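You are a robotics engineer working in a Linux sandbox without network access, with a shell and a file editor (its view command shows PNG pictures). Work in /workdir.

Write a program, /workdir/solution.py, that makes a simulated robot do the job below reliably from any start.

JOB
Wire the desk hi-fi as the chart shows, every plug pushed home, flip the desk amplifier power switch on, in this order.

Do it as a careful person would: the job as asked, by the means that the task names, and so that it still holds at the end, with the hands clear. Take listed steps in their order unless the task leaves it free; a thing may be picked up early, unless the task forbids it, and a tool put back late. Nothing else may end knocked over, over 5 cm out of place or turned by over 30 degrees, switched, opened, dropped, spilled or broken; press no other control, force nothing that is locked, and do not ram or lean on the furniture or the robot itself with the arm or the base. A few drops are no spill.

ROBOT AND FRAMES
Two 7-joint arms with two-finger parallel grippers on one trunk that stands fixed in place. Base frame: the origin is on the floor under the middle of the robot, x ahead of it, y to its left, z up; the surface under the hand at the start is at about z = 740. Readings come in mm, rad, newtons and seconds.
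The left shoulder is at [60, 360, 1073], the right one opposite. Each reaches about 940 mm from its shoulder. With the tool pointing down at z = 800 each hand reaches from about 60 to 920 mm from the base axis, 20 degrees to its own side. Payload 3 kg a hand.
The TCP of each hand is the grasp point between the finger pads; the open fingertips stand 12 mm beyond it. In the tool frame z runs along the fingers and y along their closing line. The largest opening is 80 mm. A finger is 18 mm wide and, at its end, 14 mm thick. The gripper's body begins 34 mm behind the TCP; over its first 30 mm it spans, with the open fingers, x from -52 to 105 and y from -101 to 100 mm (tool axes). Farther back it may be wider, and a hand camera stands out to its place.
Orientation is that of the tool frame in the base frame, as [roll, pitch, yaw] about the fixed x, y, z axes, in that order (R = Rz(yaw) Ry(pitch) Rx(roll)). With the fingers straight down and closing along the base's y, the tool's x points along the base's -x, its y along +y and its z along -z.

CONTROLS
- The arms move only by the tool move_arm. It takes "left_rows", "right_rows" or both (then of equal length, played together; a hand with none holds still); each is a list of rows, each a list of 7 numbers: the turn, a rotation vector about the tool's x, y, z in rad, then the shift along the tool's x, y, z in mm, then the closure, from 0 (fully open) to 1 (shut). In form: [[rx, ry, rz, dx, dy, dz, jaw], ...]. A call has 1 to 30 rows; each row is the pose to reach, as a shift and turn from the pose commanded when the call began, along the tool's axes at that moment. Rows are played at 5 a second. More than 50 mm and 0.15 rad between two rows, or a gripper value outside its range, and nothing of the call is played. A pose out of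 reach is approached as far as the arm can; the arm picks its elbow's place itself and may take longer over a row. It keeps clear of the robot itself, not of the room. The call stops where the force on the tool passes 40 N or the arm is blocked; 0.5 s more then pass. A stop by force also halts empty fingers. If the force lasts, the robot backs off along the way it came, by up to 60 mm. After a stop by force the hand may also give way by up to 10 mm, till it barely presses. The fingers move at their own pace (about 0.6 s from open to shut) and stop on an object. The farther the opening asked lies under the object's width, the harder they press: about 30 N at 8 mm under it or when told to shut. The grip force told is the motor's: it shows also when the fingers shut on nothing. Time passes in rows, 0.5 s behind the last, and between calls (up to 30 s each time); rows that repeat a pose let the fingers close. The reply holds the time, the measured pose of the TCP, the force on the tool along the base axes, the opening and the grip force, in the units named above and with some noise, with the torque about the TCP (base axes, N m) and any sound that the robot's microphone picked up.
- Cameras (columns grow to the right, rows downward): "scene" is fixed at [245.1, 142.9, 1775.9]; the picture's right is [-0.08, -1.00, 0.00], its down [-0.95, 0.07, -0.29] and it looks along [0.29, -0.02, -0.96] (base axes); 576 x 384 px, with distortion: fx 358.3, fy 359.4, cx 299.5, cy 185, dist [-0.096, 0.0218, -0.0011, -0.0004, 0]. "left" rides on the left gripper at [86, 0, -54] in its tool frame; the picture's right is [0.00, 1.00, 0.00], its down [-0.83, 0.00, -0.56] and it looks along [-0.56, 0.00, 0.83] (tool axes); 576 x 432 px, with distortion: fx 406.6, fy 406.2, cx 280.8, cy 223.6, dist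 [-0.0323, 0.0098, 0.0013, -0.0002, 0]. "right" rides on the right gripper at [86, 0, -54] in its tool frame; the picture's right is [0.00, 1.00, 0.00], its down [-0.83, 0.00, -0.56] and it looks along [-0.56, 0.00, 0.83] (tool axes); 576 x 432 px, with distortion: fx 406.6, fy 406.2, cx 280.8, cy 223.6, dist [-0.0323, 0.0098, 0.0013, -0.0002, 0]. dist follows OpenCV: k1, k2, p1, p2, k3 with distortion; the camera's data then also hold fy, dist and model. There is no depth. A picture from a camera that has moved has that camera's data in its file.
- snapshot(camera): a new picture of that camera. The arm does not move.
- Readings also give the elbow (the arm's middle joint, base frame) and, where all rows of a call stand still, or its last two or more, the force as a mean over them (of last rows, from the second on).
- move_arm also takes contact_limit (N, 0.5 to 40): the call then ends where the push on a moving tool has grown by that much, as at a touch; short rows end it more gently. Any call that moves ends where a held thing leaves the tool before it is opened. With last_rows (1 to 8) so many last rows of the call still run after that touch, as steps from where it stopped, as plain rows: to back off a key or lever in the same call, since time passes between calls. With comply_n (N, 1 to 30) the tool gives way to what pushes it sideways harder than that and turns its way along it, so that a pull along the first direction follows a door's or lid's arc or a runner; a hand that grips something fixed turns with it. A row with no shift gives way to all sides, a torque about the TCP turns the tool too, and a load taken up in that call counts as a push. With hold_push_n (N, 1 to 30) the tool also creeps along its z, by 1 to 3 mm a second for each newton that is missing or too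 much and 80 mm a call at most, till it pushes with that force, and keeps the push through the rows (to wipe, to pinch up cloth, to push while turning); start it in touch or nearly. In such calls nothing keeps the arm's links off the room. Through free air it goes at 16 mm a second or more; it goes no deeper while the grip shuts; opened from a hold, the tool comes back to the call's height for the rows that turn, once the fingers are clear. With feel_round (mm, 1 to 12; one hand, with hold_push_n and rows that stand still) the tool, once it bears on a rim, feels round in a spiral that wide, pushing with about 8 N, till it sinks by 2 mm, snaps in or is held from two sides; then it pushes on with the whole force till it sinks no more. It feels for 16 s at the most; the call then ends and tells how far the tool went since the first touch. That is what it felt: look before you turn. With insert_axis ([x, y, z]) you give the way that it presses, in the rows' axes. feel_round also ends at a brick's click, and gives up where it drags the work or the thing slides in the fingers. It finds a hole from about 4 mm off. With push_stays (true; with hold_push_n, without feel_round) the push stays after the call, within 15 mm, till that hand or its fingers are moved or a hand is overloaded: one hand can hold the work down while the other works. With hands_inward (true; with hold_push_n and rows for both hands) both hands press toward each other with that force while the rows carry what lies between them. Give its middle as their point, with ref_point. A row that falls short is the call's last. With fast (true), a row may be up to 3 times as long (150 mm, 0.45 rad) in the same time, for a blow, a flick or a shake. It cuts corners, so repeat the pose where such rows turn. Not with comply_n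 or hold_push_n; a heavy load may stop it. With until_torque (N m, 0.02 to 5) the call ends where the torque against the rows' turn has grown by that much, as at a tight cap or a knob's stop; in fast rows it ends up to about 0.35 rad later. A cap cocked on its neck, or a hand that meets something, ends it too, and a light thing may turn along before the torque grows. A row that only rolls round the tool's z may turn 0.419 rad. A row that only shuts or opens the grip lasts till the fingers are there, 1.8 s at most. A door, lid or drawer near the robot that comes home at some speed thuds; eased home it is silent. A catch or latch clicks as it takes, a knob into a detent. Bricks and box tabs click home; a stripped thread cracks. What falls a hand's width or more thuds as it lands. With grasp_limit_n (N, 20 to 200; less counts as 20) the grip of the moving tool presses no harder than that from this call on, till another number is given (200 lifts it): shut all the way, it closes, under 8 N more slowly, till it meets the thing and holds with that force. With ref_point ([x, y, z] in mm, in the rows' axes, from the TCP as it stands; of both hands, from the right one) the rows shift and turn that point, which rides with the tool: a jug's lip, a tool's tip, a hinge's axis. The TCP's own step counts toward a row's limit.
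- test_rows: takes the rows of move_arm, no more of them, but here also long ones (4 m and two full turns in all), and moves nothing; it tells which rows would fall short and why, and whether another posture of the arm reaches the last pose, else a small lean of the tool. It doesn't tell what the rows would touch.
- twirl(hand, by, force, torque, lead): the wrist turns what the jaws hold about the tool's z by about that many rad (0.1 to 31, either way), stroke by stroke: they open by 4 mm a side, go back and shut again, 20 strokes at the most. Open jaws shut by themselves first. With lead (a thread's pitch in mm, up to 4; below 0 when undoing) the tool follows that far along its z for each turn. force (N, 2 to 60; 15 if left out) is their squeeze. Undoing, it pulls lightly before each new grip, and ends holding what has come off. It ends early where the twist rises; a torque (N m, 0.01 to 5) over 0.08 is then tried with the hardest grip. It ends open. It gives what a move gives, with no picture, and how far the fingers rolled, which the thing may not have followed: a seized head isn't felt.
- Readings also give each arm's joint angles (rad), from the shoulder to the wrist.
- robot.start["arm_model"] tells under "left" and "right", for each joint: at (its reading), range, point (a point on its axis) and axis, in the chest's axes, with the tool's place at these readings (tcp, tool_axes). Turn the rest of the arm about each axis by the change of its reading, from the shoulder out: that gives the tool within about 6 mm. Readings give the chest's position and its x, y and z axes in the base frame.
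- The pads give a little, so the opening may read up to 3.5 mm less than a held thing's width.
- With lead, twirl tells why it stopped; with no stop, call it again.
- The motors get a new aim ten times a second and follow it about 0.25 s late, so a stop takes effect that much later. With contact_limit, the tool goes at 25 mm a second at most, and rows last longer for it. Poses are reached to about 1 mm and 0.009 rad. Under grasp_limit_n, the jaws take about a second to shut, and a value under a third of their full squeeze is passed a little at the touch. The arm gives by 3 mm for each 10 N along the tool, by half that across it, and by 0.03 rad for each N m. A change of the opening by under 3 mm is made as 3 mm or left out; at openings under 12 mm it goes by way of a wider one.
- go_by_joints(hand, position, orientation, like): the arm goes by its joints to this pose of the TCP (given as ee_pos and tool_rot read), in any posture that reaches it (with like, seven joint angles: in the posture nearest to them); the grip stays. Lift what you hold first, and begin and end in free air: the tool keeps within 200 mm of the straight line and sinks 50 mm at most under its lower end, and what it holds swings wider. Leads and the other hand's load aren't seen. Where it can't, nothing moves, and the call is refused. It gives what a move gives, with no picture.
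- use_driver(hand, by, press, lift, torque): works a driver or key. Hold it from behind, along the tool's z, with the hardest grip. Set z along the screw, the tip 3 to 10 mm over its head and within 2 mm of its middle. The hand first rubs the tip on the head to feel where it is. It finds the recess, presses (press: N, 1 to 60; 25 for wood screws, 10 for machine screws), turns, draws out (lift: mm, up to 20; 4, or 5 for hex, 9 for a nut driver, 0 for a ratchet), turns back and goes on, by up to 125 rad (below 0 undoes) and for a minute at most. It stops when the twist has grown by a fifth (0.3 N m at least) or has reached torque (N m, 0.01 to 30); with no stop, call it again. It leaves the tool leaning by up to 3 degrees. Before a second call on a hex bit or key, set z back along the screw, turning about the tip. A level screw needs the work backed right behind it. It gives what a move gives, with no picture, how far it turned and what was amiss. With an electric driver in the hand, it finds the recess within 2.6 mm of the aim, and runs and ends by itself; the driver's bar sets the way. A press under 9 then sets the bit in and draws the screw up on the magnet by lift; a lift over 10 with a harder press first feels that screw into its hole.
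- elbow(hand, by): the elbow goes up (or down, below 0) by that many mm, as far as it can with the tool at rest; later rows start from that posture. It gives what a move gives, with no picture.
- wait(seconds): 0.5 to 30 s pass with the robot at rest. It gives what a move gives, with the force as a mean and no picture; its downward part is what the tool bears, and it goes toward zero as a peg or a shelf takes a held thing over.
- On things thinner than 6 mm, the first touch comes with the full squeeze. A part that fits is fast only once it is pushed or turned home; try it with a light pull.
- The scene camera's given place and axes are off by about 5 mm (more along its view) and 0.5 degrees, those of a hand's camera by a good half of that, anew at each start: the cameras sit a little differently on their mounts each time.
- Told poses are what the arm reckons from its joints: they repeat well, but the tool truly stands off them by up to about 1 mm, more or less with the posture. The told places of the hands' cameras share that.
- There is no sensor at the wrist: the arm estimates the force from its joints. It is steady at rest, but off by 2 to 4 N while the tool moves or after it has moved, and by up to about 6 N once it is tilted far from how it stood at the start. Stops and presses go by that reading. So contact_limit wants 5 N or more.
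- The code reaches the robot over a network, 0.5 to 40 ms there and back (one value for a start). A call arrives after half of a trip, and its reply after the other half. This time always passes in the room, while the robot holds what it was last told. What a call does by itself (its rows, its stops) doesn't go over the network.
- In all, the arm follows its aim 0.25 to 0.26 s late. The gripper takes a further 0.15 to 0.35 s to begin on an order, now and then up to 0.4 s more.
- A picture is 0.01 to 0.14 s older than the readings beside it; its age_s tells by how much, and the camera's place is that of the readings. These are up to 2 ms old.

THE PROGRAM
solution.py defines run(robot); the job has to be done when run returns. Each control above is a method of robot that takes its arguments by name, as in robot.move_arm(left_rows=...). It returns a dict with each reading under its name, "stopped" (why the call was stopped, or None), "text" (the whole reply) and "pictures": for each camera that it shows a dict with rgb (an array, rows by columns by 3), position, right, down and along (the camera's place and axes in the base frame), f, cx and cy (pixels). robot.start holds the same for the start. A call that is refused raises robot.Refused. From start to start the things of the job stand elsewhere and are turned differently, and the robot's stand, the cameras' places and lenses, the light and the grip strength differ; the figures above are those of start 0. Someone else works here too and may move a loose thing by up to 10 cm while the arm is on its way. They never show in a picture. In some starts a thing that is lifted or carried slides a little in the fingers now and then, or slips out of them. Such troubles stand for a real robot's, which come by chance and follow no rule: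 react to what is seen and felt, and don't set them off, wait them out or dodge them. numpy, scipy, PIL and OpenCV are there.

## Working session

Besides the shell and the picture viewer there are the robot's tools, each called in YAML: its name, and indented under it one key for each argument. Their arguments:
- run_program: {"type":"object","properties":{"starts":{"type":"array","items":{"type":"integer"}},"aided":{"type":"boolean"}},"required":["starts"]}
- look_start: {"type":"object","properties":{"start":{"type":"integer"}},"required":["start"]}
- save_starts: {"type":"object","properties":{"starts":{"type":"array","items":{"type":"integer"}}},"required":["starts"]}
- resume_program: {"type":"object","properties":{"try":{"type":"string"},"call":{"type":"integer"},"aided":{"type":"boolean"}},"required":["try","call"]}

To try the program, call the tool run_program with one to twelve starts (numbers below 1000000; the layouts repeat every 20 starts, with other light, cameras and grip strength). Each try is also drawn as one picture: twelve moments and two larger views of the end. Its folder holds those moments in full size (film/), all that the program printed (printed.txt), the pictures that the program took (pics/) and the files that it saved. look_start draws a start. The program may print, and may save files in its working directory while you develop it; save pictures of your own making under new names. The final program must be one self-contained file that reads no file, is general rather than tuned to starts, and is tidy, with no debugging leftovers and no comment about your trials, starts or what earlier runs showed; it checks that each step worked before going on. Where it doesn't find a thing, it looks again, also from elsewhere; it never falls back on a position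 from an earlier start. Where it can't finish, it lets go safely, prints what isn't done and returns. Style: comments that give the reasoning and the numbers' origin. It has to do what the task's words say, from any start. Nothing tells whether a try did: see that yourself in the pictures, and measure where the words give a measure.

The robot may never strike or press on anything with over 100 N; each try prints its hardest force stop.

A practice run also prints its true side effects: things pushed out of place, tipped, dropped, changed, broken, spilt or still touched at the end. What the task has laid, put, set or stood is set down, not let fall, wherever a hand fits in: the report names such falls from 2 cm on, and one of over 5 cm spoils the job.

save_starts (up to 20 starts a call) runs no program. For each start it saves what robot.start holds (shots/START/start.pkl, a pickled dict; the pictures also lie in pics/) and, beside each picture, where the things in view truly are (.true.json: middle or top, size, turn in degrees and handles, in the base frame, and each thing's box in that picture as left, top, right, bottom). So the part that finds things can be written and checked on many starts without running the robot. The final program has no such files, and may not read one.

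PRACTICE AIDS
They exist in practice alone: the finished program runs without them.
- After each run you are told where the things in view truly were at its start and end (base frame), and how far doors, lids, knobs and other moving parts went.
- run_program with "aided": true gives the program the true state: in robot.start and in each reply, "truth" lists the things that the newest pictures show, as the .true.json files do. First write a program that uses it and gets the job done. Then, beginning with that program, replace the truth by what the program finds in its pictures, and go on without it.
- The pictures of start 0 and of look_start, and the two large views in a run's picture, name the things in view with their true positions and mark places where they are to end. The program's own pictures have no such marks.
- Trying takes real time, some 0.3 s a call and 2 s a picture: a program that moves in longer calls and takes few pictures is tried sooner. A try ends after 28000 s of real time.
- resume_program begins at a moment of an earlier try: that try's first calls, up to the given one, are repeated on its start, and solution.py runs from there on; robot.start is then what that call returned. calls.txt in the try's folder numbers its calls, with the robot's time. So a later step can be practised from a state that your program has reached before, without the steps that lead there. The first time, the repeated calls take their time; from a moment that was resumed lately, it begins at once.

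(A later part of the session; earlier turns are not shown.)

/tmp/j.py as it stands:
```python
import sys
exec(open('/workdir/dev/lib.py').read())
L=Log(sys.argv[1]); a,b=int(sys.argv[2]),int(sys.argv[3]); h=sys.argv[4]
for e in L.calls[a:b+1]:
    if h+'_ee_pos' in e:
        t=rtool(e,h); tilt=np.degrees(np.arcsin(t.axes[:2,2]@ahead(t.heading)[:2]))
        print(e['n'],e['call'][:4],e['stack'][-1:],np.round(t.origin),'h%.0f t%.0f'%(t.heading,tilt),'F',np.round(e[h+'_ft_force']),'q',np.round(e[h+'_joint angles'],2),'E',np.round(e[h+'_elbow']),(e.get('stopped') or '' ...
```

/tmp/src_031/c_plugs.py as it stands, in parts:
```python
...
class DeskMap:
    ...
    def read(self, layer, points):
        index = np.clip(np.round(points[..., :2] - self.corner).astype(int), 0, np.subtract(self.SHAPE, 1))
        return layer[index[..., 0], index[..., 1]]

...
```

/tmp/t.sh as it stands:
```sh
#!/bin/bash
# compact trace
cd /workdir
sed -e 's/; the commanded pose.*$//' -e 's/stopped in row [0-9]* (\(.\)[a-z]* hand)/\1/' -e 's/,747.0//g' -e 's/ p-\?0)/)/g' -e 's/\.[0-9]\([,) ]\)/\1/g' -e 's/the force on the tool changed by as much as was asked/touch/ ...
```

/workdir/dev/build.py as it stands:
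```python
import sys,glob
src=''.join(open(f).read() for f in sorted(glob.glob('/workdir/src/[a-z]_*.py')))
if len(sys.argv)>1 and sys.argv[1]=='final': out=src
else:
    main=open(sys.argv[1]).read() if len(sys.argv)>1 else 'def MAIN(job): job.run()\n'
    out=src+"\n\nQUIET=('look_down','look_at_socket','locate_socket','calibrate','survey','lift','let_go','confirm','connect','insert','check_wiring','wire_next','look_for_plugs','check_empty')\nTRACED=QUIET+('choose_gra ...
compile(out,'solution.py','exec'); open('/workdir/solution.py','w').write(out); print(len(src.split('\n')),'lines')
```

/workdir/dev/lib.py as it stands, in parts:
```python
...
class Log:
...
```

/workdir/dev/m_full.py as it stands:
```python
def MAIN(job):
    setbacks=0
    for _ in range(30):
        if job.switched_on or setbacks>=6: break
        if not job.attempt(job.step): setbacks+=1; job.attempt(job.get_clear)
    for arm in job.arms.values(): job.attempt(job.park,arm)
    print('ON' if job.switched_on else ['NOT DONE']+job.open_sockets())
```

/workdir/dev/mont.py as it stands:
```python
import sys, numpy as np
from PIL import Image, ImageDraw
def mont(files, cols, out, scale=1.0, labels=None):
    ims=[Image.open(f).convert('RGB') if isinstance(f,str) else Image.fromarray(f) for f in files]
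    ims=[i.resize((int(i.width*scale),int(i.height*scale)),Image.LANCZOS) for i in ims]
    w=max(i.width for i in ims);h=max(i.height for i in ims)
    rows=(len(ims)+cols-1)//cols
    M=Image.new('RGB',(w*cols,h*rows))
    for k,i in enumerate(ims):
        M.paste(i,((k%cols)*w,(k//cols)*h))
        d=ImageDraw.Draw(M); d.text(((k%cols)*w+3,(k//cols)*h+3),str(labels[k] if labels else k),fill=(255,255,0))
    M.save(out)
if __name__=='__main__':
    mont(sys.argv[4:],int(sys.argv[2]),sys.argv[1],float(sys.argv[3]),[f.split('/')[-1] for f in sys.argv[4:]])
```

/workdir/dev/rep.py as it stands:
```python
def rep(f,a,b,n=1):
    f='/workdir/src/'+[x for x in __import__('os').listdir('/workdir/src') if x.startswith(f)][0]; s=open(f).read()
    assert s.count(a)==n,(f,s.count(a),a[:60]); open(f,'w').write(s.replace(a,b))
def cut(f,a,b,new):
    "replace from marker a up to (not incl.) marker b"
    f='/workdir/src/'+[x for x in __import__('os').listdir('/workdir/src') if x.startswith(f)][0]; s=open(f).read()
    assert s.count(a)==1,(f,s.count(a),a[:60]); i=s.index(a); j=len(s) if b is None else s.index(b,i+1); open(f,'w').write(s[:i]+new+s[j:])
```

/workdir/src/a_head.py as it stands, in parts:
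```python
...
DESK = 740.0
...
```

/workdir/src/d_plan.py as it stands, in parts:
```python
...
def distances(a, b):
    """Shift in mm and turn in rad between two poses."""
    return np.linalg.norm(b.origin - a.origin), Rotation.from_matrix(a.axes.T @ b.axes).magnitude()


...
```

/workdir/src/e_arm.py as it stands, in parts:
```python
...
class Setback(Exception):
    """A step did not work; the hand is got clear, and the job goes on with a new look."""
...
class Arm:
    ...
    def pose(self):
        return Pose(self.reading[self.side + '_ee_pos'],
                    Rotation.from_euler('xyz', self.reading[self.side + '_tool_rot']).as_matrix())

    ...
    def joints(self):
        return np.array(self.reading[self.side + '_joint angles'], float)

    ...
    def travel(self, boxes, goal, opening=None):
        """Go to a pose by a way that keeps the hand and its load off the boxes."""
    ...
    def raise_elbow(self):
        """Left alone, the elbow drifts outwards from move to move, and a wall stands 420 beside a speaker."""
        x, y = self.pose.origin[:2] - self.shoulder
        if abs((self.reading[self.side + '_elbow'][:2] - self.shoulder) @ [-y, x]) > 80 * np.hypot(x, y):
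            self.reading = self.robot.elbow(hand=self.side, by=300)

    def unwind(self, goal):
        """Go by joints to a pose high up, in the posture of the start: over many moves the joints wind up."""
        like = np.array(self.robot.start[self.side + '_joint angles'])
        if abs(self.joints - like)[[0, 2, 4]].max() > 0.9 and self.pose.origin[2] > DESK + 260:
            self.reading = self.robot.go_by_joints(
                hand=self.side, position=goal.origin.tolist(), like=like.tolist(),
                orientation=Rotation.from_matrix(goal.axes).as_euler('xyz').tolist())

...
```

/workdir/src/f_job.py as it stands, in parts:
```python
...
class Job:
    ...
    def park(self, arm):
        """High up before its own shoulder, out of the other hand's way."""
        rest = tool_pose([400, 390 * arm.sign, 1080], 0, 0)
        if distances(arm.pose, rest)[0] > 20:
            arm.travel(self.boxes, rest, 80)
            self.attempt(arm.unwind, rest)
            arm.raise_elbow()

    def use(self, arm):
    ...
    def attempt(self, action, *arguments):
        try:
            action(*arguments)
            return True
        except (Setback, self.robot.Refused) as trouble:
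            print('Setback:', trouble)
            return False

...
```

```bash
cd /workdir; python3 /tmp/j.py 033_start73 0 20 left; head -20 runs/033_start73/trace.txt | cut -c1-200; python3 - <<'E'
exec(open('/workdir/dev/lib.py').read())
for r in sorted(glob.glob('runs/0[23]*')):
    import os
    if not os.path.exists(r+'/log.pkl') or r[5:8] not in ('027','028','031'): continue
    L=Log(r[5:]); o=[]
    for h in('left','right'):
        q=np.array([(e[h+'_joint angles'][3],e['n']) for e in L.calls if h+'_joint angles' in e]); i=q[:,0].argmin(); o.append((q[i,0],int(q[i,1]),L.calls[int(q[i,1])]['stack'][-1:]))
    if min(o)[0]<0.9: print(r,o)
E
```

```text
0 star [] [705.  90. 970.] h0 t-28 F [ 0. -1. -0.] q [ 0.35  1.18 -0.03  0.41  0.2   2.    0.38] E [ 365.  252. 1117.] 
3 move ['look_down'] [682.  68. 970.] h-0 t-28 F [ 1. -1. -1.] q [ 0.38  1.35 -0.02  0.1   0.22  2.14  0.44] E [ 364.  242. 1063.] 
4 move ['get_clear'] [682.  69. 971.] h-0 t-28 F [-1. -1. -1.] q [ 0.38  1.34 -0.1   0.11  0.3   2.15  0.43] E [ 366.  247. 1064.] 
20 move ['look_down'] [704. 129. 971.] h0 t-28 F [ 1.  0. -0.] q [ 0.31  1.34 -0.21  0.12  0.36  2.15  0.34] E [ 376.  278. 1068.] 
   #1 reach: left hand would fall short: row 1 (row 1: the arm is stretched; short by 44.0 mm and 0.017 rad; no clear postu
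#0-3 look_down [648.7  48.1 776.3] !! the left hand fell short of its aim
#0-3 look_for_plugs [[-150 -80] [-260 -80]] !! the left hand fell short of its aim
#0-3 wire_next  !! the left hand fell short of its aim
#3-4 get_clear  !! the left hand fell short of its aim
   #5 reach: left hand would fall short: row 1 (row 1: the arm is stretched; short by 12.0 mm and 0.0 rad; no clear posture
   #6 reach: left hand would fall short: row 1 (row 1: joint 4 at its end (1 is at the shoulder); short by 13.0 mm and 0.01
   #7 reach: left hand would fall short: row 1 (row 1: joint 4 at its end (1 is at the shoulder); short by 46.0 mm and 0.01
   #8 reach: left hand would fall short: row 1 (row 1: joint 4 at its end (1 is at the shoulder); short by 75.0 mm and 0.0 
   #9 reach: left hand would fall short: row 1 (row 1: joint 4 at its end (1 is at the shoulder); short by 105.0 mm and 0.0
   #10 reach: left hand would fall short: row 1 (row 1: joint 4 at its end (1 is at the shoulder); short by 134.0 mm and 0.0
   #11 reach: left hand would fall short: row 1 (row 1: joint 4 at its end (1 is at the shoulder); short by 163.0 mm and 0.0
   #12 reach: left hand would fall short: row 1 (row 1: joint 4 at its end (1 is at the shoulder); short by 95.0 mm and 0.0 
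   #13 reach: left hand would fall short: row 1 (row 1: joint 4 at its end (1 is at the shoulder); short by 124.0 mm and 0.0
   #14 reach: left hand would fall short: row 1 (row 1: joint 4 at its end (1 is at the shoulder); short by 153.0 mm and 0.0
   #15 reach: left hand would fall short: row 1 (row 1: joint 4 at its end (1 is at the shoulder); short by 184.0 mm and 0.0
   #16 reach: left hand would fall short: row 1 (row 1: joint 4 at its end (1 is at the shoulder); short by 214.0 mm and 0.0
   #17 reach: left hand would fall short: row 1 (row 1: joint 4 at its end (1 is at the shoulder); short by 243.0 mm and 0.0
   #18 reach: left hand would fall short: row 1 (row 1: joint 4 at its end (1 is at the shoulder); short by 273.0 mm and 0.0
#18-21 recover_plugs  -> None
runs/027_start22 [(np.float64(0.812), 17, ['look_down']), (np.float64(1.421), 165, ['look_down'])]
runs/027_start29 [(np.float64(0.81), 56, ['look_down']), (np.float64(0.951), 366, ['look_down'])]
runs/027_start32 [(np.float64(0.815), 122, ['look_down']), (np.float64(0.735), 54, ['look_down'])]
runs/027_start39 [(np.float64(0.585), 299, ['look_down']), (np.float64(0.452), 295, ['look_down'])]
runs/028_start57 [(np.float64(1.115), 167, ['look_down']), (np.float64(0.649), 209, ['look_down'])]
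runs/031_start73 [(np.float64(0.112), 407, ['drag']), (np.float64(0.569), 276, ['look_down'])]
runs/031_start77 [(np.float64(1.145), 172, ['look_down']), (np.float64(0.723), 176, ['look_down'])]
```

```bash
cd /workdir; cat > /tmp/p18.py <<'E'
exec(open('/workdir/dev/rep.py').read())
rep('e','''        """Go by joints to a pose high up, in the posture of the start: over many moves the joints wind up."""
        like = np.array(self.robot.start[self.side + '_joint angles'])
        if abs(self.joints - like)[[0, 2, 4]].max() > 0.9 and self.pose.origin[2] > DESK + 260:
''','''        """Go by joints to a pose high up, in the posture of the start, if the arm needs that.

        Over many moves its joints wind up; and an elbow bent past straight (0.47 rad) does not bend back.
        """
        like = np.array(self.robot.start[self.side + '_joint angles'])
        if (abs(self.joints - like)[[0, 2, 4]].max() > 0.9 or self.joints[3] < 0.5) and self.pose.origin[2] > DESK + 220:
''')
rep('f','''            arm.travel(self.boxes, rest, 80)
            self.attempt(arm.unwind, rest)
            arm.raise_elbow()
''','''            self.attempt(arm.travel, self.boxes, rest, 80)
            self.attempt(arm.unwind, rest)
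            if distances(arm.pose, rest)[0] > 20:
                raise Setback(f'the {arm.side} hand has not got clear')
            arm.raise_elbow()
''')
E
python3 /tmp/p18.py; python3 dev/resume.py 031_start73 405
```

```text
1800 lines
```

resume_program:
  try: "031_start73"
  call: 405
  aided: true

```text
start 73: the program ran to its end; ended at 758 s after 101 calls; force stops 0; side effects: none; picture: runs/034_start73/film.png
truly, at the start (base frame, mm): orange digital lead middle [562.0, 190.0, 743.0]; orange phono plug middle [635.0, 252.0, 747.0], turned -81.0 degrees; orange phono plug middle [650.0, 153.0, 747.0], turned -81.0 degrees; white signal lead middle [655.0, 56.0, 743.0]; white phono plug middle [744.0, 86.0, 747.0], turned -100.0 degrees; white phono plug middle [729.0, -3.0, 747.0], turned -99.0 degrees; red signal lead middle [599.0, -13.0, 745.0]; red phono plug middle [682.0, 32.0, 747.0], turned -90.0 degrees; red phono plug middle [681.0, -58.0, 747.0], turned -91.0 degrees; blue speaker lead middle [527.0, 101.0, 736.0]; blue banana plug middle [623.0, 404.0, 747.0], turned -80.0 degrees; blue banana plug middle [720.0, -153.0, 747.0], turned -80.0 degrees; green speaker lead middle [631.0, -261.0, 743.0]; green banana plug middle [738.0, -218.0, 747.0], turned -99.0 degrees; green banana plug middle [718.0, -337.0, 747.0], turned -99.0 degrees; desk amplifier power switch middle [823.0, -183.0, 820.0], turned to -0.0 degrees (shut 0.0, open 36.0)
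truly, at the end (base frame, mm): orange digital lead middle [702.0, 217.0, 762.0]; orange phono plug middle [783.0, 260.0, 775.0], turned -91.0 degrees; orange phono plug middle [784.0, 173.0, 775.0], turned -89.0 degrees; white signal lead middle [705.0, 78.0, 763.0]; white phono plug middle [783.0, 127.0, 776.0], turned -90.0 degrees; white phono plug middle [780.0, 7.0, 776.0], turned -92.0 degrees; red signal lead middle [704.0, 26.0, 762.0]; red phono plug middle [784.0, 85.0, 776.0], turned -89.0 degrees; red phono plug middle [781.0, -36.0, 775.0], turned -90.0 degrees; blue speaker lead middle [639.0, 178.0, 750.0]; blue banana plug middle [788.0, 446.0, 776.0], turned -91.0 degrees; blue banana plug middle [786.0, -104.0, 776.0], turned -89.0 degrees; green speaker lead middle [690.0, -245.0, 763.0]; green banana plug middle [787.0, -179.0, 776.0], turned -89.0 degrees; green banana plug middle [786.0, -311.0, 776.0], turned -90.0 degrees; desk amplifier power switch middle [830.0, -183.0, 820.0], turned to 36.0 degrees (shut 0.0, open 36.0)
truly, parts that move: desk amplifier power switch turns from 0 (shut) to 36 (open) degrees: -0 at the start, -0 to 36 on the way, 36 at the end
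Setback: the left hand fell short of its aim
Setback: the left hand fell short of its aim
ON
calls 101 robot time 757.9 real 217
```

```bash
cd /workdir; /tmp/t.sh 034_start73 | sed -E 's/#[0-9]+ reach: [^|]*\| //g'; python3 /tmp/j.py 034_start73 0 8 left
```

```text
#0 look_down [648  48 776.3] !! the left hand fell short of its aim | #0 look_for_plugs [[-150 -80] [-260 -80]] !! the left hand fell short of its aim | 
#14 CG white P(745,89 h2) converter -> None | 
#14 CG white P(745,89 h2) converter -> None | #22 ['set_down'] l: touch | #21 set_down P(623,112,754 h34 p5) -> None | #14 drag . white P(745,89 h2) converter -> True | 
#36 CG white P(688,134 h46) converter -> G(c3 (h46 p22) o30 F) | push [-1 5 9 9 9 1] True | #85 lamp_is_lit  -> False | #96 ['push'] None ['heard: click'] | push [0 -1 -1 -2 1 4 3 -1 0] True | #98 lamp_is_lit  -> True | #85 flip_switch  -> None | 
0 star [] [705.  91. 970.] h0 t-28 F [ 0. -1. -0.] q [ 0.35  1.18 -0.03  0.41  0.2   2.    0.38] E [ 365.  252. 1117.] 
3 move ['look_down'] [682.  68. 970.] h-0 t-28 F [ 0. -1. -1.] q [ 0.38  1.34 -0.02  0.11  0.22  2.14  0.44] E [ 364.  242. 1064.] 
4 move ['get_clear'] [682.  69. 971.] h-0 t-28 F [-0. -2. -1.] q [ 0.38  1.35 -0.12  0.1   0.32  2.15  0.44] E [ 367.  248. 1063.] 
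5 go_b ['get_clear'] [ 400.  390. 1080.] h-0 t0 F [-0. -2.  2.] q [-0.35 -0.69  0.24  2.66  0.17  1.15 -0.24] E [ -63.  293. 1368.] 
8 move ['look_down'] [655.  50. 968.] h0 t-28 F [ 0. -1. -2.] q [ 0.11  0.89  0.54  1.05 -0.16  1.71  0.58] E [ 344.  287. 1217.] 
```

```bash
cd /workdir; python3 dev/build.py dev/m_full.py; rm -rf /tmp/src_035; cp -r src /tmp/src_035
```

```text
1800 lines
```

run_program:
  starts: [93,113,66,69,71,72,74,76,78,79,97,80]
  aided: true

```text
start 93: the program ran to its end; ended at 640 s after 432 calls; force stops 0; side effects: none; picture: runs/035_start93/film.png
truly, at the start (base frame, mm): orange digital lead middle [562.0, 190.0, 743.0]; orange phono plug middle [635.0, 252.0, 747.0], turned -81.0 degrees; orange phono plug middle [650.0, 153.0, 747.0], turned -81.0 degrees; white signal lead middle [655.0, 56.0, 743.0]; white phono plug middle [744.0, 86.0, 747.0], turned -100.0 degrees; white phono plug middle [729.0, -3.0, 747.0], turned -99.0 degrees; red signal lead middle [599.0, -13.0, 745.0]; red phono plug middle [682.0, 32.0, 747.0], turned -90.0 degrees; red phono plug middle [681.0, -58.0, 747.0], turned -91.0 degrees; blue speaker lead middle [527.0, 101.0, 736.0]; blue banana plug middle [623.0, 404.0, 747.0], turned -80.0 degrees; blue banana plug middle [720.0, -153.0, 747.0], turned -80.0 degrees; green speaker lead middle [631.0, -261.0, 743.0]; green banana plug middle [738.0, -218.0, 747.0], turned -99.0 degrees; green banana plug middle [718.0, -337.0, 747.0], turned -99.0 degrees; desk amplifier power switch middle [823.0, -183.0, 820.0], turned to -0.0 degrees (shut 0.0, open 36.0)
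truly, at the end (base frame, mm): orange digital lead middle [702.0, 216.0, 763.0]; orange phono plug middle [783.0, 260.0, 776.0], turned -90.0 degrees; orange phono plug middle [784.0, 172.0, 775.0], turned -89.0 degrees; white signal lead middle [705.0, 68.0, 758.0]; white phono plug middle [783.0, 126.0, 776.0], turned -89.0 degrees; white phono plug middle [780.0, 6.0, 776.0], turned -89.0 degrees; red signal lead middle [703.0, 24.0, 766.0]; red phono plug middle [784.0, 84.0, 776.0], turned -90.0 degrees; red phono plug middle [781.0, -35.0, 776.0], turned -90.0 degrees; blue speaker lead middle [624.0, 167.0, 750.0]; blue banana plug middle [787.0, 446.0, 776.0], turned -91.0 degrees; green speaker lead middle [691.0, -245.0, 763.0]; green banana plug middle [788.0, -179.0, 776.0], turned -89.0 degrees; green banana plug middle [787.0, -311.0, 776.0], turned -91.0 degrees; desk amplifier power switch middle [830.0, -183.0, 820.0], turned to 36.0 degrees (shut 0.0, open 36.0)
truly, parts that move: desk amplifier power switch turns from 0 (shut) to 36 (open) degrees: -0 at the start, -0 to 36 on the way, 36 at the end
ON
calls 432 robot time 640.0 real 993

start 113: the program ran to its end; ended at 670 s after 446 calls; force stops 0; side effects: none; picture: runs/035_start113/film.png
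truly, at the start (base frame, mm): orange digital lead middle [562.0, 189.0, 743.0]; orange phono plug middle [635.0, 252.0, 747.0], turned -81.0 degrees; orange phono plug middle [650.0, 153.0, 747.0], turned -81.0 degrees; white signal lead middle [655.0, 55.0, 743.0]; white phono plug middle [744.0, 86.0, 747.0], turned -100.0 degrees; white phono plug middle [729.0, -3.0, 747.0], turned -99.0 degrees; red signal lead middle [599.0, -13.0, 745.0]; red phono plug middle [682.0, 32.0, 747.0], turned -90.0 degrees; red phono plug middle [681.0, -59.0, 747.0], turned -91.0 degrees; blue speaker lead middle [527.0, 101.0, 736.0]; blue banana plug middle [623.0, 404.0, 747.0], turned -80.0 degrees; blue banana plug middle [720.0, -153.0, 747.0], turned -80.0 degrees; green speaker lead middle [631.0, -262.0, 743.0]; green banana plug middle [738.0, -218.0, 747.0], turned -99.0 degrees; green banana plug middle [718.0, -337.0, 747.0], turned -99.0 degrees; desk amplifier power switch middle [823.0, -184.0, 820.0], turned to -0.0 degrees (shut 0.0, open 36.0)
truly, at the end (base frame, mm): orange digital lead middle [702.0, 216.0, 764.0]; orange phono plug middle [782.0, 260.0, 776.0], turned -91.0 degrees; orange phono plug middle [783.0, 171.0, 776.0], turned -89.0 degrees; white signal lead middle [703.0, 66.0, 760.0]; white phono plug middle [783.0, 126.0, 776.0], turned -90.0 degrees; white phono plug middle [780.0, 6.0, 775.0], turned -90.0 degrees; red signal lead middle [703.0, 23.0, 763.0]; red phono plug middle [783.0, 84.0, 776.0], turned -90.0 degrees; red phono plug middle [780.0, -36.0, 775.0], turned -90.0 degrees; blue speaker lead middle [652.0, 166.0, 750.0]; blue banana plug middle [788.0, 446.0, 776.0], turned -91.0 degrees; blue banana plug middle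 [787.0, -104.0, 776.0], turned -89.0 degrees; green speaker lead middle [690.0, -246.0, 762.0]; green banana plug middle [787.0, -179.0, 776.0], turned -88.0 degrees; green banana plug middle [787.0, -312.0, 776.0], turned -90.0 degrees; desk amplifier power switch middle [830.0, -183.0, 820.0], turned to 36.0 degrees (shut 0.0, open 36.0)
truly, parts that move: desk amplifier power switch turns from 0 (shut) to 36 (open) degrees: -0 at the start, -0 to 36 on the way, 36 at the end
ON
calls 446 robot time 669.6 real 1130

start 66: the program ran to its end; ended at 699 s after 418 calls; force stops 0; side effects: none; picture: runs/035_start66/film.png
truly, at the start (base frame, mm): orange digital lead middle [470.0, 146.0, 743.0]; orange phono plug middle [509.0, 234.0, 747.0], turned -56.0 degrees; orange phono plug middle [566.0, 151.0, 747.0], turned -55.0 degrees; white signal lead middle [551.0, 165.0, 743.0]; white phono plug middle [625.0, 223.0, 747.0], turned -80.0 degrees; white phono plug middle [640.0, 134.0, 747.0], turned -80.0 degrees; red signal lead middle [545.0, -3.0, 743.0]; red phono plug middle [637.0, 14.0, 747.0], turned -109.0 degrees; red phono plug middle [609.0, -72.0, 747.0], turned -109.0 degrees; blue speaker lead middle [396.0, 170.0, 687.0]; blue banana plug middle [574.0, 415.0, 747.0], turned -93.0 degrees; blue banana plug middle [460.0, -156.0, 747.0], turned -121.0 degrees; green speaker lead middle [508.0, -204.0, 743.0]; green banana plug middle [623.0, -189.0, 747.0], turned -114.0 degrees; green banana plug middle [574.0, -299.0, 747.0], turned -114.0 degrees; desk amplifier power switch middle [717.0, -176.0, 820.0], turned to -0.0 degrees (shut 0.0, open 36.0)
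truly, at the end (base frame, mm): orange digital lead middle [601.0, 214.0, 765.0]; orange phono plug middle [682.0, 258.0, 776.0], turned -89.0 degrees; orange phono plug middle [683.0, 174.0, 776.0], turned -90.0 degrees; white signal lead middle [600.0, 72.0, 765.0]; white phono plug middle [683.0, 128.0, 776.0], turned -91.0 degrees; white phono plug middle [677.0, 15.0, 776.0], turned -91.0 degrees; red signal lead middle [600.0, 32.0, 760.0]; red phono plug middle [682.0, 86.0, 775.0], turned -91.0 degrees; red phono plug middle [677.0, -27.0, 775.0], turned -90.0 degrees; blue speaker lead middle [512.0, 171.0, 750.0]; blue banana plug middle [671.0, 449.0, 776.0], turned -93.0 degrees; blue banana plug middle [681.0, -95.0, 776.0], turned -90.0 degrees; green speaker lead middle [584.0, -224.0, 762.0]; green banana plug middle [682.0, -170.0, 776.0], turned -90.0 degrees; green banana plug middle [680.0, -290.0, 776.0], turned -100.0 degrees; desk amplifier power switch middle [724.0, -175.0, 820.0], turned to 36.0 degrees (shut 0.0, open 36.0)
truly, parts that move: desk amplifier power switch turns from 0 (shut) to 36 (open) degrees: -0 at the start, -0 to 36 on the way, 36 at the end
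ON
calls 418 robot time 699.0 real 1177

start 69: the program ran to its end; ended at 659 s after 429 calls; force stops 0; side effects: none; picture: runs/035_start69/film.png
truly, at the start (base frame, mm): orange digital lead middle [485.0, 358.0, 743.0]; orange phono plug middle [576.0, 387.0, 747.0], turned -104.0 degrees; orange phono plug middle [552.0, 290.0, 747.0], turned -104.0 degrees; white signal lead middle [529.0, 192.0, 743.0]; white phono plug middle [618.0, 221.0, 747.0], turned -101.0 degrees; white phono plug middle [601.0, 132.0, 747.0], turned -101.0 degrees; red signal lead middle [552.0, 62.0, 743.0]; red phono plug middle [646.0, 63.0, 747.0], turned -118.0 degrees; red phono plug middle [603.0, -16.0, 747.0], turned -118.0 degrees; blue speaker lead middle [457.0, 180.0, 712.0]; blue banana plug middle [555.0, 479.0, 747.0], turned -81.0 degrees; blue banana plug middle [644.0, -79.0, 747.0], turned -89.0 degrees; green speaker lead middle [557.0, -293.0, 743.0]; green banana plug middle [625.0, -200.0, 747.0], turned -68.0 degrees; green banana plug middle [671.0, -311.0, 747.0], turned -67.0 degrees; desk amplifier power switch middle [773.0, -125.0, 820.0], turned to -0.0 degrees (shut 0.0, open 36.0)
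truly, at the end (base frame, mm): orange digital lead middle [652.0, 267.0, 767.0]; orange phono plug middle [733.0, 310.0, 776.0], turned -91.0 degrees; orange phono plug middle [733.0, 221.0, 776.0], turned -90.0 degrees; white signal lead middle [652.0, 119.0, 764.0]; white phono plug middle [733.0, 175.0, 776.0], turned -89.0 degrees; white phono plug middle [733.0, 65.0, 775.0], turned -91.0 degrees; red signal lead middle [655.0, 77.0, 758.0]; red phono plug middle [733.0, 133.0, 776.0], turned -90.0 degrees; red phono plug middle [732.0, 23.0, 775.0], turned -90.0 degrees; blue speaker lead middle [570.0, 223.0, 750.0]; blue banana plug middle [738.0, 495.0, 776.0], turned -91.0 degrees; blue banana plug middle [737.0, -45.0, 776.0], turned -91.0 degrees; green speaker lead middle [631.0, -182.0, 763.0]; green banana plug middle [738.0, -119.0, 776.0], turned -91.0 degrees; green banana plug middle [716.0, -262.0, 776.0], turned -97.0 degrees
truly, parts that move: desk amplifier power switch turns from 0 (shut) to 36 (open) degrees: -0 at the start, -0 to 36 on the way, 36 at the end
ON
calls 429 robot time 659.1 real 1084

start 71: the program ran to its end; ended at 632 s after 422 calls; force stops 0; side effects: none; picture: runs/035_start71/film.png
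truly, at the start (base frame, mm): orange digital lead middle [434.0, 210.0, 743.0]; orange phono plug middle [490.0, 287.0, 747.0], turned -68.0 degrees; orange phono plug middle [528.0, 195.0, 747.0], turned -68.0 degrees; white signal lead middle [499.0, 97.0, 743.0]; white phono plug middle [580.0, 144.0, 747.0], turned -88.0 degrees; white phono plug middle [582.0, 54.0, 747.0], turned -88.0 degrees; red signal lead middle [486.0, 51.0, 745.0]; red phono plug middle [564.0, 105.0, 747.0], turned -83.0 degrees; red phono plug middle [573.0, 16.0, 747.0], turned -84.0 degrees; blue speaker lead middle [402.0, 247.0, 743.0]; blue banana plug middle [576.0, 513.0, 747.0], turned -96.0 degrees; blue banana plug middle [519.0, -49.0, 747.0], turned -96.0 degrees; green speaker lead middle [451.0, -147.0, 743.0]; green banana plug middle [566.0, -138.0, 747.0], turned -117.0 degrees; green banana plug middle [511.0, -245.0, 747.0], turned -117.0 degrees; desk amplifier power switch middle [650.0, -127.0, 820.0], turned to -0.0 degrees (shut 0.0, open 36.0)
truly, at the end (base frame, mm): orange digital lead middle [552.0, 266.0, 764.0]; orange phono plug middle [634.0, 310.0, 776.0], turned -90.0 degrees; orange phono plug middle [633.0, 221.0, 775.0], turned -88.0 degrees; white signal lead middle [543.0, 126.0, 757.0]; white phono plug middle [633.0, 176.0, 775.0], turned -90.0 degrees; white phono plug middle [608.0, 63.0, 775.0], turned -90.0 degrees; red signal lead middle [543.0, 85.0, 763.0]; red phono plug middle [634.0, 134.0, 776.0], turned -91.0 degrees; red phono plug middle [610.0, 20.0, 776.0], turned -90.0 degrees; blue speaker lead middle [459.0, 235.0, 750.0]; blue banana plug middle [632.0, 498.0, 776.0], turned -84.0 degrees; blue banana plug middle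 [614.0, -48.0, 776.0], turned -89.0 degrees; green speaker lead middle [520.0, -181.0, 762.0]; green banana plug middle [615.0, -123.0, 776.0], turned -90.0 degrees; green banana plug middle [621.0, -242.0, 776.0], turned -95.0 degrees; desk amplifier power switch middle [658.0, -127.0, 820.0], turned to 36.0 degrees (shut 0.0, open 36.0)
truly, parts that move: desk amplifier power switch turns from 0 (shut) to 36 (open) degrees: -0 at the start, -0 to 36 on the way, 36 at the end
ON
calls 422 robot time 631.8 real 1057

start 72: the program ran to its end; ended at 678 s after 413 calls; force stops 0; side effects: none; picture: runs/035_start72/film.png
truly, at the start (base frame, mm): orange digital lead middle [559.0, 260.0, 743.0]; orange phono plug middle [643.0, 306.0, 747.0], turned -93.0 degrees; orange phono plug middle [638.0, 206.0, 747.0], turned -93.0 degrees; white signal lead middle [509.0, 110.0, 743.0]; white phono plug middle [596.0, 145.0, 747.0], turned -97.0 degrees; white phono plug middle [586.0, 56.0, 747.0], turned -97.0 degrees; red signal lead middle [613.0, -5.0, 743.0]; red phono plug middle [706.0, 14.0, 747.0], turned -107.0 degrees; red phono plug middle [679.0, -72.0, 747.0], turned -107.0 degrees; blue speaker lead middle [444.0, 118.0, 692.0]; blue banana plug middle [624.0, 368.0, 747.0], turned -91.0 degrees; blue banana plug middle [525.0, -191.0, 747.0], turned -107.0 degrees; green speaker lead middle [580.0, -253.0, 743.0]; green banana plug middle [690.0, -217.0, 747.0], turned -103.0 degrees; green banana plug middle [663.0, -334.0, 747.0], turned -103.0 degrees; desk amplifier power switch middle [773.0, -225.0, 820.0], turned to -0.0 degrees (shut 0.0, open 36.0)
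truly, at the end (base frame, mm): orange digital lead middle [652.0, 165.0, 766.0]; orange phono plug middle [734.0, 210.0, 776.0], turned -90.0 degrees; orange phono plug middle [734.0, 122.0, 776.0], turned -89.0 degrees; white signal lead middle [653.0, 20.0, 764.0]; white phono plug middle [734.0, 76.0, 776.0], turned -90.0 degrees; white phono plug middle [733.0, -34.0, 776.0], turned -91.0 degrees; red signal lead middle [653.0, -22.0, 763.0]; red phono plug middle [734.0, 34.0, 776.0], turned -90.0 degrees; red phono plug middle [733.0, -76.0, 775.0], turned -91.0 degrees; blue speaker lead middle [569.0, 117.0, 750.0]; blue banana plug middle [734.0, 401.0, 776.0], turned -85.0 degrees; blue banana plug middle [737.0, -145.0, 776.0], turned -89.0 degrees; green speaker lead middle [634.0, -277.0, 763.0]; green banana plug middle [737.0, -220.0, 776.0], turned -90.0 degrees; green banana plug middle [726.0, -346.0, 776.0], turned -96.0 degrees; desk amplifier power switch middle [779.0, -225.0, 820.0], turned to 36.0 degrees (shut 0.0, open 36.0)
truly, parts that move: desk amplifier power switch turns from 0 (shut) to 36 (open) degrees: -0 at the start, -0 to 36 on the way, 36 at the end
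ON
calls 413 robot time 677.8 real 1081

start 74: the program ran to its end; ended at 674 s after 423 calls; force stops 0; side effects: none; picture: runs/035_start74/film.png
truly, at the start (base frame, mm): orange digital lead middle [553.0, 367.0, 743.0]; orange phono plug middle [639.0, 408.0, 747.0], turned -96.0 degrees; orange phono plug middle [629.0, 309.0, 747.0], turned -96.0 degrees; white signal lead middle [576.0, 192.0, 743.0]; white phono plug middle [664.0, 225.0, 747.0], turned -98.0 degrees; white phono plug middle [652.0, 136.0, 747.0], turned -98.0 degrees; red signal lead middle [531.0, 11.0, 743.0]; red phono plug middle [613.0, 56.0, 747.0], turned -90.0 degrees; red phono plug middle [614.0, -34.0, 747.0], turned -90.0 degrees; blue speaker lead middle [461.0, 183.0, 696.0]; blue banana plug middle [579.0, 474.0, 747.0], turned -79.0 degrees; blue banana plug middle [611.0, -89.0, 747.0], turned -96.0 degrees; green speaker lead middle [545.0, -245.0, 743.0]; green banana plug middle [616.0, -154.0, 747.0], turned -69.0 degrees; green banana plug middle [659.0, -266.0, 747.0], turned -69.0 degrees; desk amplifier power switch middle [751.0, -130.0, 820.0], turned to -0.0 degrees (shut 0.0, open 36.0)
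truly, at the end (base frame, mm): orange digital lead middle [651.0, 262.0, 764.0]; orange phono plug middle [732.0, 310.0, 775.0], turned -90.0 degrees; orange phono plug middle [731.0, 217.0, 776.0], turned -88.0 degrees; white signal lead middle [649.0, 119.0, 762.0]; white phono plug middle [733.0, 171.0, 775.0], turned -89.0 degrees; white phono plug middle [725.0, 62.0, 775.0], turned -94.0 degrees; red signal lead middle [647.0, 80.0, 764.0]; red phono plug middle [733.0, 129.0, 776.0], turned -89.0 degrees; red phono plug middle [722.0, 21.0, 776.0], turned -94.0 degrees; blue speaker lead middle [548.0, 223.0, 750.0]; blue banana plug middle [712.0, 496.0, 776.0], turned -90.0 degrees; blue banana plug middle [721.0, -47.0, 776.0], turned -94.0 degrees; green speaker lead middle [622.0, -188.0, 763.0]; green banana plug middle [717.0, -122.0, 776.0], turned -96.0 degrees; green banana plug middle [717.0, -271.0, 776.0], turned -100.0 degrees
truly, parts that move: desk amplifier power switch turns from 0 (shut) to 36 (open) degrees: -0 at the start, -0 to 36 on the way, 36 at the end
ON
calls 423 robot time 674.4 real 1072

start 76: the program ran to its end; ended at 642 s after 411 calls; force stops 0; side effects: none; picture: runs/035_start76/film.png
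truly, at the start (base frame, mm): orange digital lead middle [436.0, 424.0, 743.0]; orange phono plug middle [519.0, 472.0, 747.0], turned -92.0 degrees; orange phono plug middle [516.0, 372.0, 747.0], turned -92.0 degrees; white signal lead middle [445.0, 230.0, 744.0]; white phono plug middle [499.0, 307.0, 747.0], turned -65.0 degrees; white phono plug middle [538.0, 227.0, 747.0], turned -62.0 degrees; red signal lead middle [485.0, 160.0, 745.0]; red phono plug middle [578.0, 177.0, 747.0], turned -108.0 degrees; red phono plug middle [549.0, 92.0, 747.0], turned -108.0 degrees; blue speaker lead middle [403.0, 286.0, 743.0]; blue banana plug middle [569.0, 557.0, 747.0], turned -94.0 degrees; blue banana plug middle [528.0, -7.0, 747.0], turned -94.0 degrees; green speaker lead middle [442.0, -162.0, 743.0]; green banana plug middle [552.0, -127.0, 747.0], turned -104.0 degrees; green banana plug middle [524.0, -244.0, 747.0], turned -104.0 degrees; desk amplifier power switch middle [671.0, -74.0, 820.0], turned to -0.0 degrees (shut 0.0, open 36.0)
truly, at the end (base frame, mm): orange digital lead middle [547.0, 309.0, 766.0]; orange phono plug middle [624.0, 355.0, 776.0], turned -89.0 degrees; orange phono plug middle [633.0, 271.0, 776.0], turned -89.0 degrees; white signal lead middle [552.0, 170.0, 758.0]; white phono plug middle [634.0, 225.0, 776.0], turned -90.0 degrees; white phono plug middle [628.0, 116.0, 776.0], turned -89.0 degrees; red signal lead middle [551.0, 130.0, 763.0]; red phono plug middle [634.0, 183.0, 776.0], turned -89.0 degrees; red phono plug middle [629.0, 74.0, 775.0], turned -89.0 degrees; blue speaker lead middle [458.0, 270.0, 750.0]; blue banana plug middle [625.0, 537.0, 776.0], turned -76.0 degrees; blue banana plug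 middle [633.0, 6.0, 776.0], turned -89.0 degrees; green speaker lead middle [532.0, -142.0, 763.0]; green banana plug middle [635.0, -69.0, 776.0], turned -90.0 degrees; green banana plug middle [619.0, -216.0, 776.0], turned -86.0 degrees; desk amplifier power switch middle [678.0, -74.0, 820.0], turned to 36.0 degrees (shut 0.0, open 36.0)
truly, parts that move: desk amplifier power switch turns from 0 (shut) to 36 (open) degrees: -0 at the start, -0 to 36 on the way, 36 at the end
ON
calls 411 robot time 641.6 real 1022

start 78: the program ran to its end; ended at 722 s after 472 calls; force stops 0; side effects: none; picture: runs/035_start78/film.png
truly, at the start (base frame, mm): orange digital lead middle [604.0, 248.0, 743.0]; orange phono plug middle [686.0, 297.0, 747.0], turned -91.0 degrees; orange phono plug middle [685.0, 197.0, 747.0], turned -91.0 degrees; white signal lead middle [537.0, 203.0, 744.0]; white phono plug middle [622.0, 242.0, 747.0], turned -94.0 degrees; white phono plug middle [617.0, 152.0, 747.0], turned -95.0 degrees; red signal lead middle [539.0, 64.0, 743.0]; red phono plug middle [629.0, 91.0, 747.0], turned -102.0 degrees; red phono plug middle [610.0, 3.0, 747.0], turned -102.0 degrees; blue speaker lead middle [440.0, 222.0, 670.0]; blue banana plug middle [589.0, 471.0, 747.0], turned -92.0 degrees; blue banana plug middle [487.0, -125.0, 747.0], turned -146.0 degrees; green speaker lead middle [534.0, -233.0, 743.0]; green banana plug middle [628.0, -166.0, 747.0], turned -86.0 degrees; green banana plug middle [637.0, -286.0, 747.0], turned -86.0 degrees; desk amplifier power switch middle [753.0, -132.0, 820.0], turned to -0.0 degrees (shut 0.0, open 36.0)
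truly, at the end (base frame, mm): orange digital lead middle [651.0, 267.0, 767.0]; orange phono plug middle [733.0, 311.0, 776.0], turned -91.0 degrees; orange phono plug middle [733.0, 224.0, 776.0], turned -89.0 degrees; white signal lead middle [650.0, 124.0, 765.0]; white phono plug middle [733.0, 178.0, 776.0], turned -89.0 degrees; white phono plug middle [727.0, 61.0, 775.0], turned -94.0 degrees; red signal lead middle [649.0, 81.0, 763.0]; red phono plug middle [734.0, 136.0, 776.0], turned -90.0 degrees; red phono plug middle [723.0, 19.0, 776.0], turned -95.0 degrees; blue speaker lead middle [564.0, 218.0, 750.0]; blue banana plug middle [738.0, 495.0, 776.0], turned -89.0 degrees; blue banana plug middle [724.0, -49.0, 776.0], turned -93.0 degrees; green speaker lead middle [632.0, -194.0, 763.0]; green banana plug middle [718.0, -124.0, 776.0], turned -94.0 degrees; green banana plug middle [738.0, -260.0, 776.0], turned -89.0 degrees
truly, parts that move: desk amplifier power switch turns from 0 (shut) to 36 (open) degrees: -0 at the start, -0 to 36 on the way, 36 at the end
ON
calls 472 robot time 721.7 real 1166

start 79: the program ran to its end; ended at 778 s after 495 calls; force stops 0; side effects: none; picture: runs/035_start79/film.png
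truly, at the start (base frame, mm): orange digital lead middle [509.0, 203.0, 743.0]; orange phono plug middle [576.0, 271.0, 747.0], turned -76.0 degrees; orange phono plug middle [600.0, 174.0, 747.0], turned -76.0 degrees; white signal lead middle [516.0, 78.0, 744.0]; white phono plug middle [601.0, 119.0, 747.0], turned -92.0 degrees; white phono plug middle [596.0, 29.0, 747.0], turned -93.0 degrees; red signal lead middle [589.0, 18.0, 743.0]; red phono plug middle [679.0, 45.0, 747.0], turned -102.0 degrees; red phono plug middle [660.0, -43.0, 747.0], turned -102.0 degrees; blue speaker lead middle [441.0, 102.0, 689.0]; blue banana plug middle [607.0, 363.0, 747.0], turned -89.0 degrees; blue banana plug middle [533.0, -196.0, 747.0], turned -102.0 degrees; green speaker lead middle [516.0, -266.0, 743.0]; green banana plug middle [637.0, -262.0, 747.0], turned -124.0 degrees; green banana plug middle [571.0, -362.0, 747.0], turned -124.0 degrees; desk amplifier power switch middle [773.0, -225.0, 820.0], turned to -0.0 degrees (shut 0.0, open 36.0)
truly, at the end (base frame, mm): orange digital lead middle [651.0, 164.0, 764.0]; orange phono plug middle [730.0, 209.0, 776.0], turned -90.0 degrees; orange phono plug middle [734.0, 120.0, 775.0], turned -89.0 degrees; white signal lead middle [652.0, 19.0, 765.0]; white phono plug middle [734.0, 74.0, 776.0], turned -90.0 degrees; white phono plug middle [732.0, -35.0, 776.0], turned -90.0 degrees; red signal lead middle [655.0, -24.0, 757.0]; red phono plug middle [734.0, 32.0, 775.0], turned -90.0 degrees; red phono plug middle [733.0, -77.0, 775.0], turned -90.0 degrees; blue speaker lead middle [570.0, 131.0, 750.0]; blue banana plug middle [737.0, 395.0, 776.0], turned -90.0 degrees; blue banana plug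 middle [737.0, -145.0, 776.0], turned -90.0 degrees; green speaker lead middle [642.0, -299.0, 763.0]; green banana plug middle [738.0, -220.0, 776.0], turned -90.0 degrees; green banana plug middle [738.0, -356.0, 776.0], turned -88.0 degrees; desk amplifier power switch middle [779.0, -225.0, 820.0], turned to 36.0 degrees (shut 0.0, open 36.0)
truly, parts that move: desk amplifier power switch turns from 0 (shut) to 36 (open) degrees: -0 at the start, -0 to 36 on the way, 36 at the end
ON
calls 495 robot time 777.8 real 1231

start 97: the program ran to its end; ended at 987 s after 664 calls; force stops 0; side effects: none; picture: runs/035_start97/film.png
truly, at the start (base frame, mm): orange digital lead middle [454.0, 252.0, 743.0]; orange phono plug middle [522.0, 319.0, 747.0], turned -77.0 degrees; orange phono plug middle [545.0, 222.0, 747.0], turned -77.0 degrees; white signal lead middle [512.0, 105.0, 743.0]; white phono plug middle [578.0, 172.0, 747.0], turned -73.0 degrees; white phono plug middle [604.0, 85.0, 747.0], turned -73.0 degrees; red signal lead middle [486.0, 4.0, 743.0]; red phono plug middle [574.0, 38.0, 747.0], turned -98.0 degrees; red phono plug middle [562.0, -52.0, 747.0], turned -97.0 degrees; blue speaker lead middle [398.0, 94.0, 709.0]; blue banana plug middle [470.0, 404.0, 747.0], turned -75.0 degrees; blue banana plug middle [602.0, -148.0, 747.0], turned -82.0 degrees; green speaker lead middle [493.0, -282.0, 743.0]; green banana plug middle [602.0, -243.0, 747.0], turned -101.0 degrees; green banana plug middle [578.0, -361.0, 747.0], turned -101.0 degrees; desk amplifier power switch middle [723.0, -175.0, 820.0], turned to -0.0 degrees (shut 0.0, open 36.0)
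truly, at the end (base frame, mm): orange digital lead middle [600.0, 211.0, 765.0]; orange phono plug middle [680.0, 257.0, 775.0], turned -85.0 degrees; orange phono plug middle [683.0, 174.0, 776.0], turned -88.0 degrees; white signal lead middle [604.0, 70.0, 764.0]; white phono plug middle [684.0, 129.0, 776.0], turned -90.0 degrees; white phono plug middle [683.0, 15.0, 776.0], turned -90.0 degrees; red signal lead middle [603.0, 31.0, 765.0]; red phono plug middle [684.0, 86.0, 775.0], turned -89.0 degrees; red phono plug middle [682.0, -27.0, 775.0], turned -90.0 degrees; blue speaker lead middle [538.0, 163.0, 750.0]; blue banana plug middle [673.0, 453.0, 776.0], turned -90.0 degrees; blue banana plug middle [688.0, -95.0, 776.0], turned -89.0 degrees; green speaker lead middle [578.0, -230.0, 763.0]; green banana plug middle [687.0, -170.0, 776.0], turned -91.0 degrees; green banana plug middle [661.0, -303.0, 776.0], turned -91.0 degrees; right desk speaker middle [748.0, -305.0, 835.0], turned -91.0 degrees
truly, parts that move: desk amplifier power switch turns from 0 (shut) to 36 (open) degrees: -0 at the start, -0 to 36 on the way, 36 at the end
Setback: the fingers did not close squarely on the orange plug
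ON
calls 664 robot time 987.1 real 1643

start 80: the program ran to its end; ended at 733 s after 468 calls; force stops 0; side effects: none; picture: runs/035_start80/film.png
truly, at the start (base frame, mm): orange digital lead middle [509.0, 333.0, 743.0]; orange phono plug middle [567.0, 409.0, 747.0], turned -69.0 degrees; orange phono plug middle [603.0, 316.0, 747.0], turned -69.0 degrees; white signal lead middle [495.0, 145.0, 743.0]; white phono plug middle [535.0, 230.0, 747.0], turned -53.0 degrees; white phono plug middle [589.0, 158.0, 747.0], turned -53.0 degrees; red signal lead middle [493.0, -67.0, 743.0]; red phono plug middle [536.0, 17.0, 747.0], turned -55.0 degrees; red phono plug middle [587.0, -57.0, 747.0], turned -55.0 degrees; blue speaker lead middle [329.0, 194.0, 684.0]; blue banana plug middle [471.0, 465.0, 747.0], turned -89.0 degrees; blue banana plug middle [436.0, -98.0, 747.0], turned -97.0 degrees; green speaker lead middle [435.0, -172.0, 743.0]; green banana plug middle [544.0, -120.0, 747.0], turned -100.0 degrees; green banana plug middle [523.0, -238.0, 747.0], turned -100.0 degrees; desk amplifier power switch middle [673.0, -125.0, 820.0], turned to -0.0 degrees (shut 0.0, open 36.0)
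truly, at the end (base frame, mm): orange digital lead middle [552.0, 265.0, 765.0]; orange phono plug middle [634.0, 310.0, 776.0], turned -91.0 degrees; orange phono plug middle [633.0, 222.0, 776.0], turned -89.0 degrees; white signal lead middle [553.0, 120.0, 764.0]; white phono plug middle [634.0, 176.0, 776.0], turned -90.0 degrees; white phono plug middle [632.0, 66.0, 775.0], turned -91.0 degrees; red signal lead middle [552.0, 79.0, 767.0]; red phono plug middle [634.0, 134.0, 776.0], turned -90.0 degrees; red phono plug middle [632.0, 23.0, 776.0], turned -90.0 degrees; blue speaker lead middle [470.0, 230.0, 750.0]; blue banana plug middle [637.0, 496.0, 776.0], turned -91.0 degrees; blue banana plug middle [637.0, -44.0, 776.0], turned -91.0 degrees; green speaker lead middle [539.0, -202.0, 764.0]; green banana plug middle [637.0, -120.0, 776.0], turned -89.0 degrees; green banana plug middle [632.0, -267.0, 776.0], turned -88.0 degrees; desk amplifier power switch middle [679.0, -125.0, 820.0], turned to 36.0 degrees (shut 0.0, open 36.0)
truly, parts that move: desk amplifier power switch turns from 0 (shut) to 36 (open) degrees: -0 at the start, -0 to 36 on the way, 36 at the end
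ON
calls 468 robot time 733.4 real 1124
```

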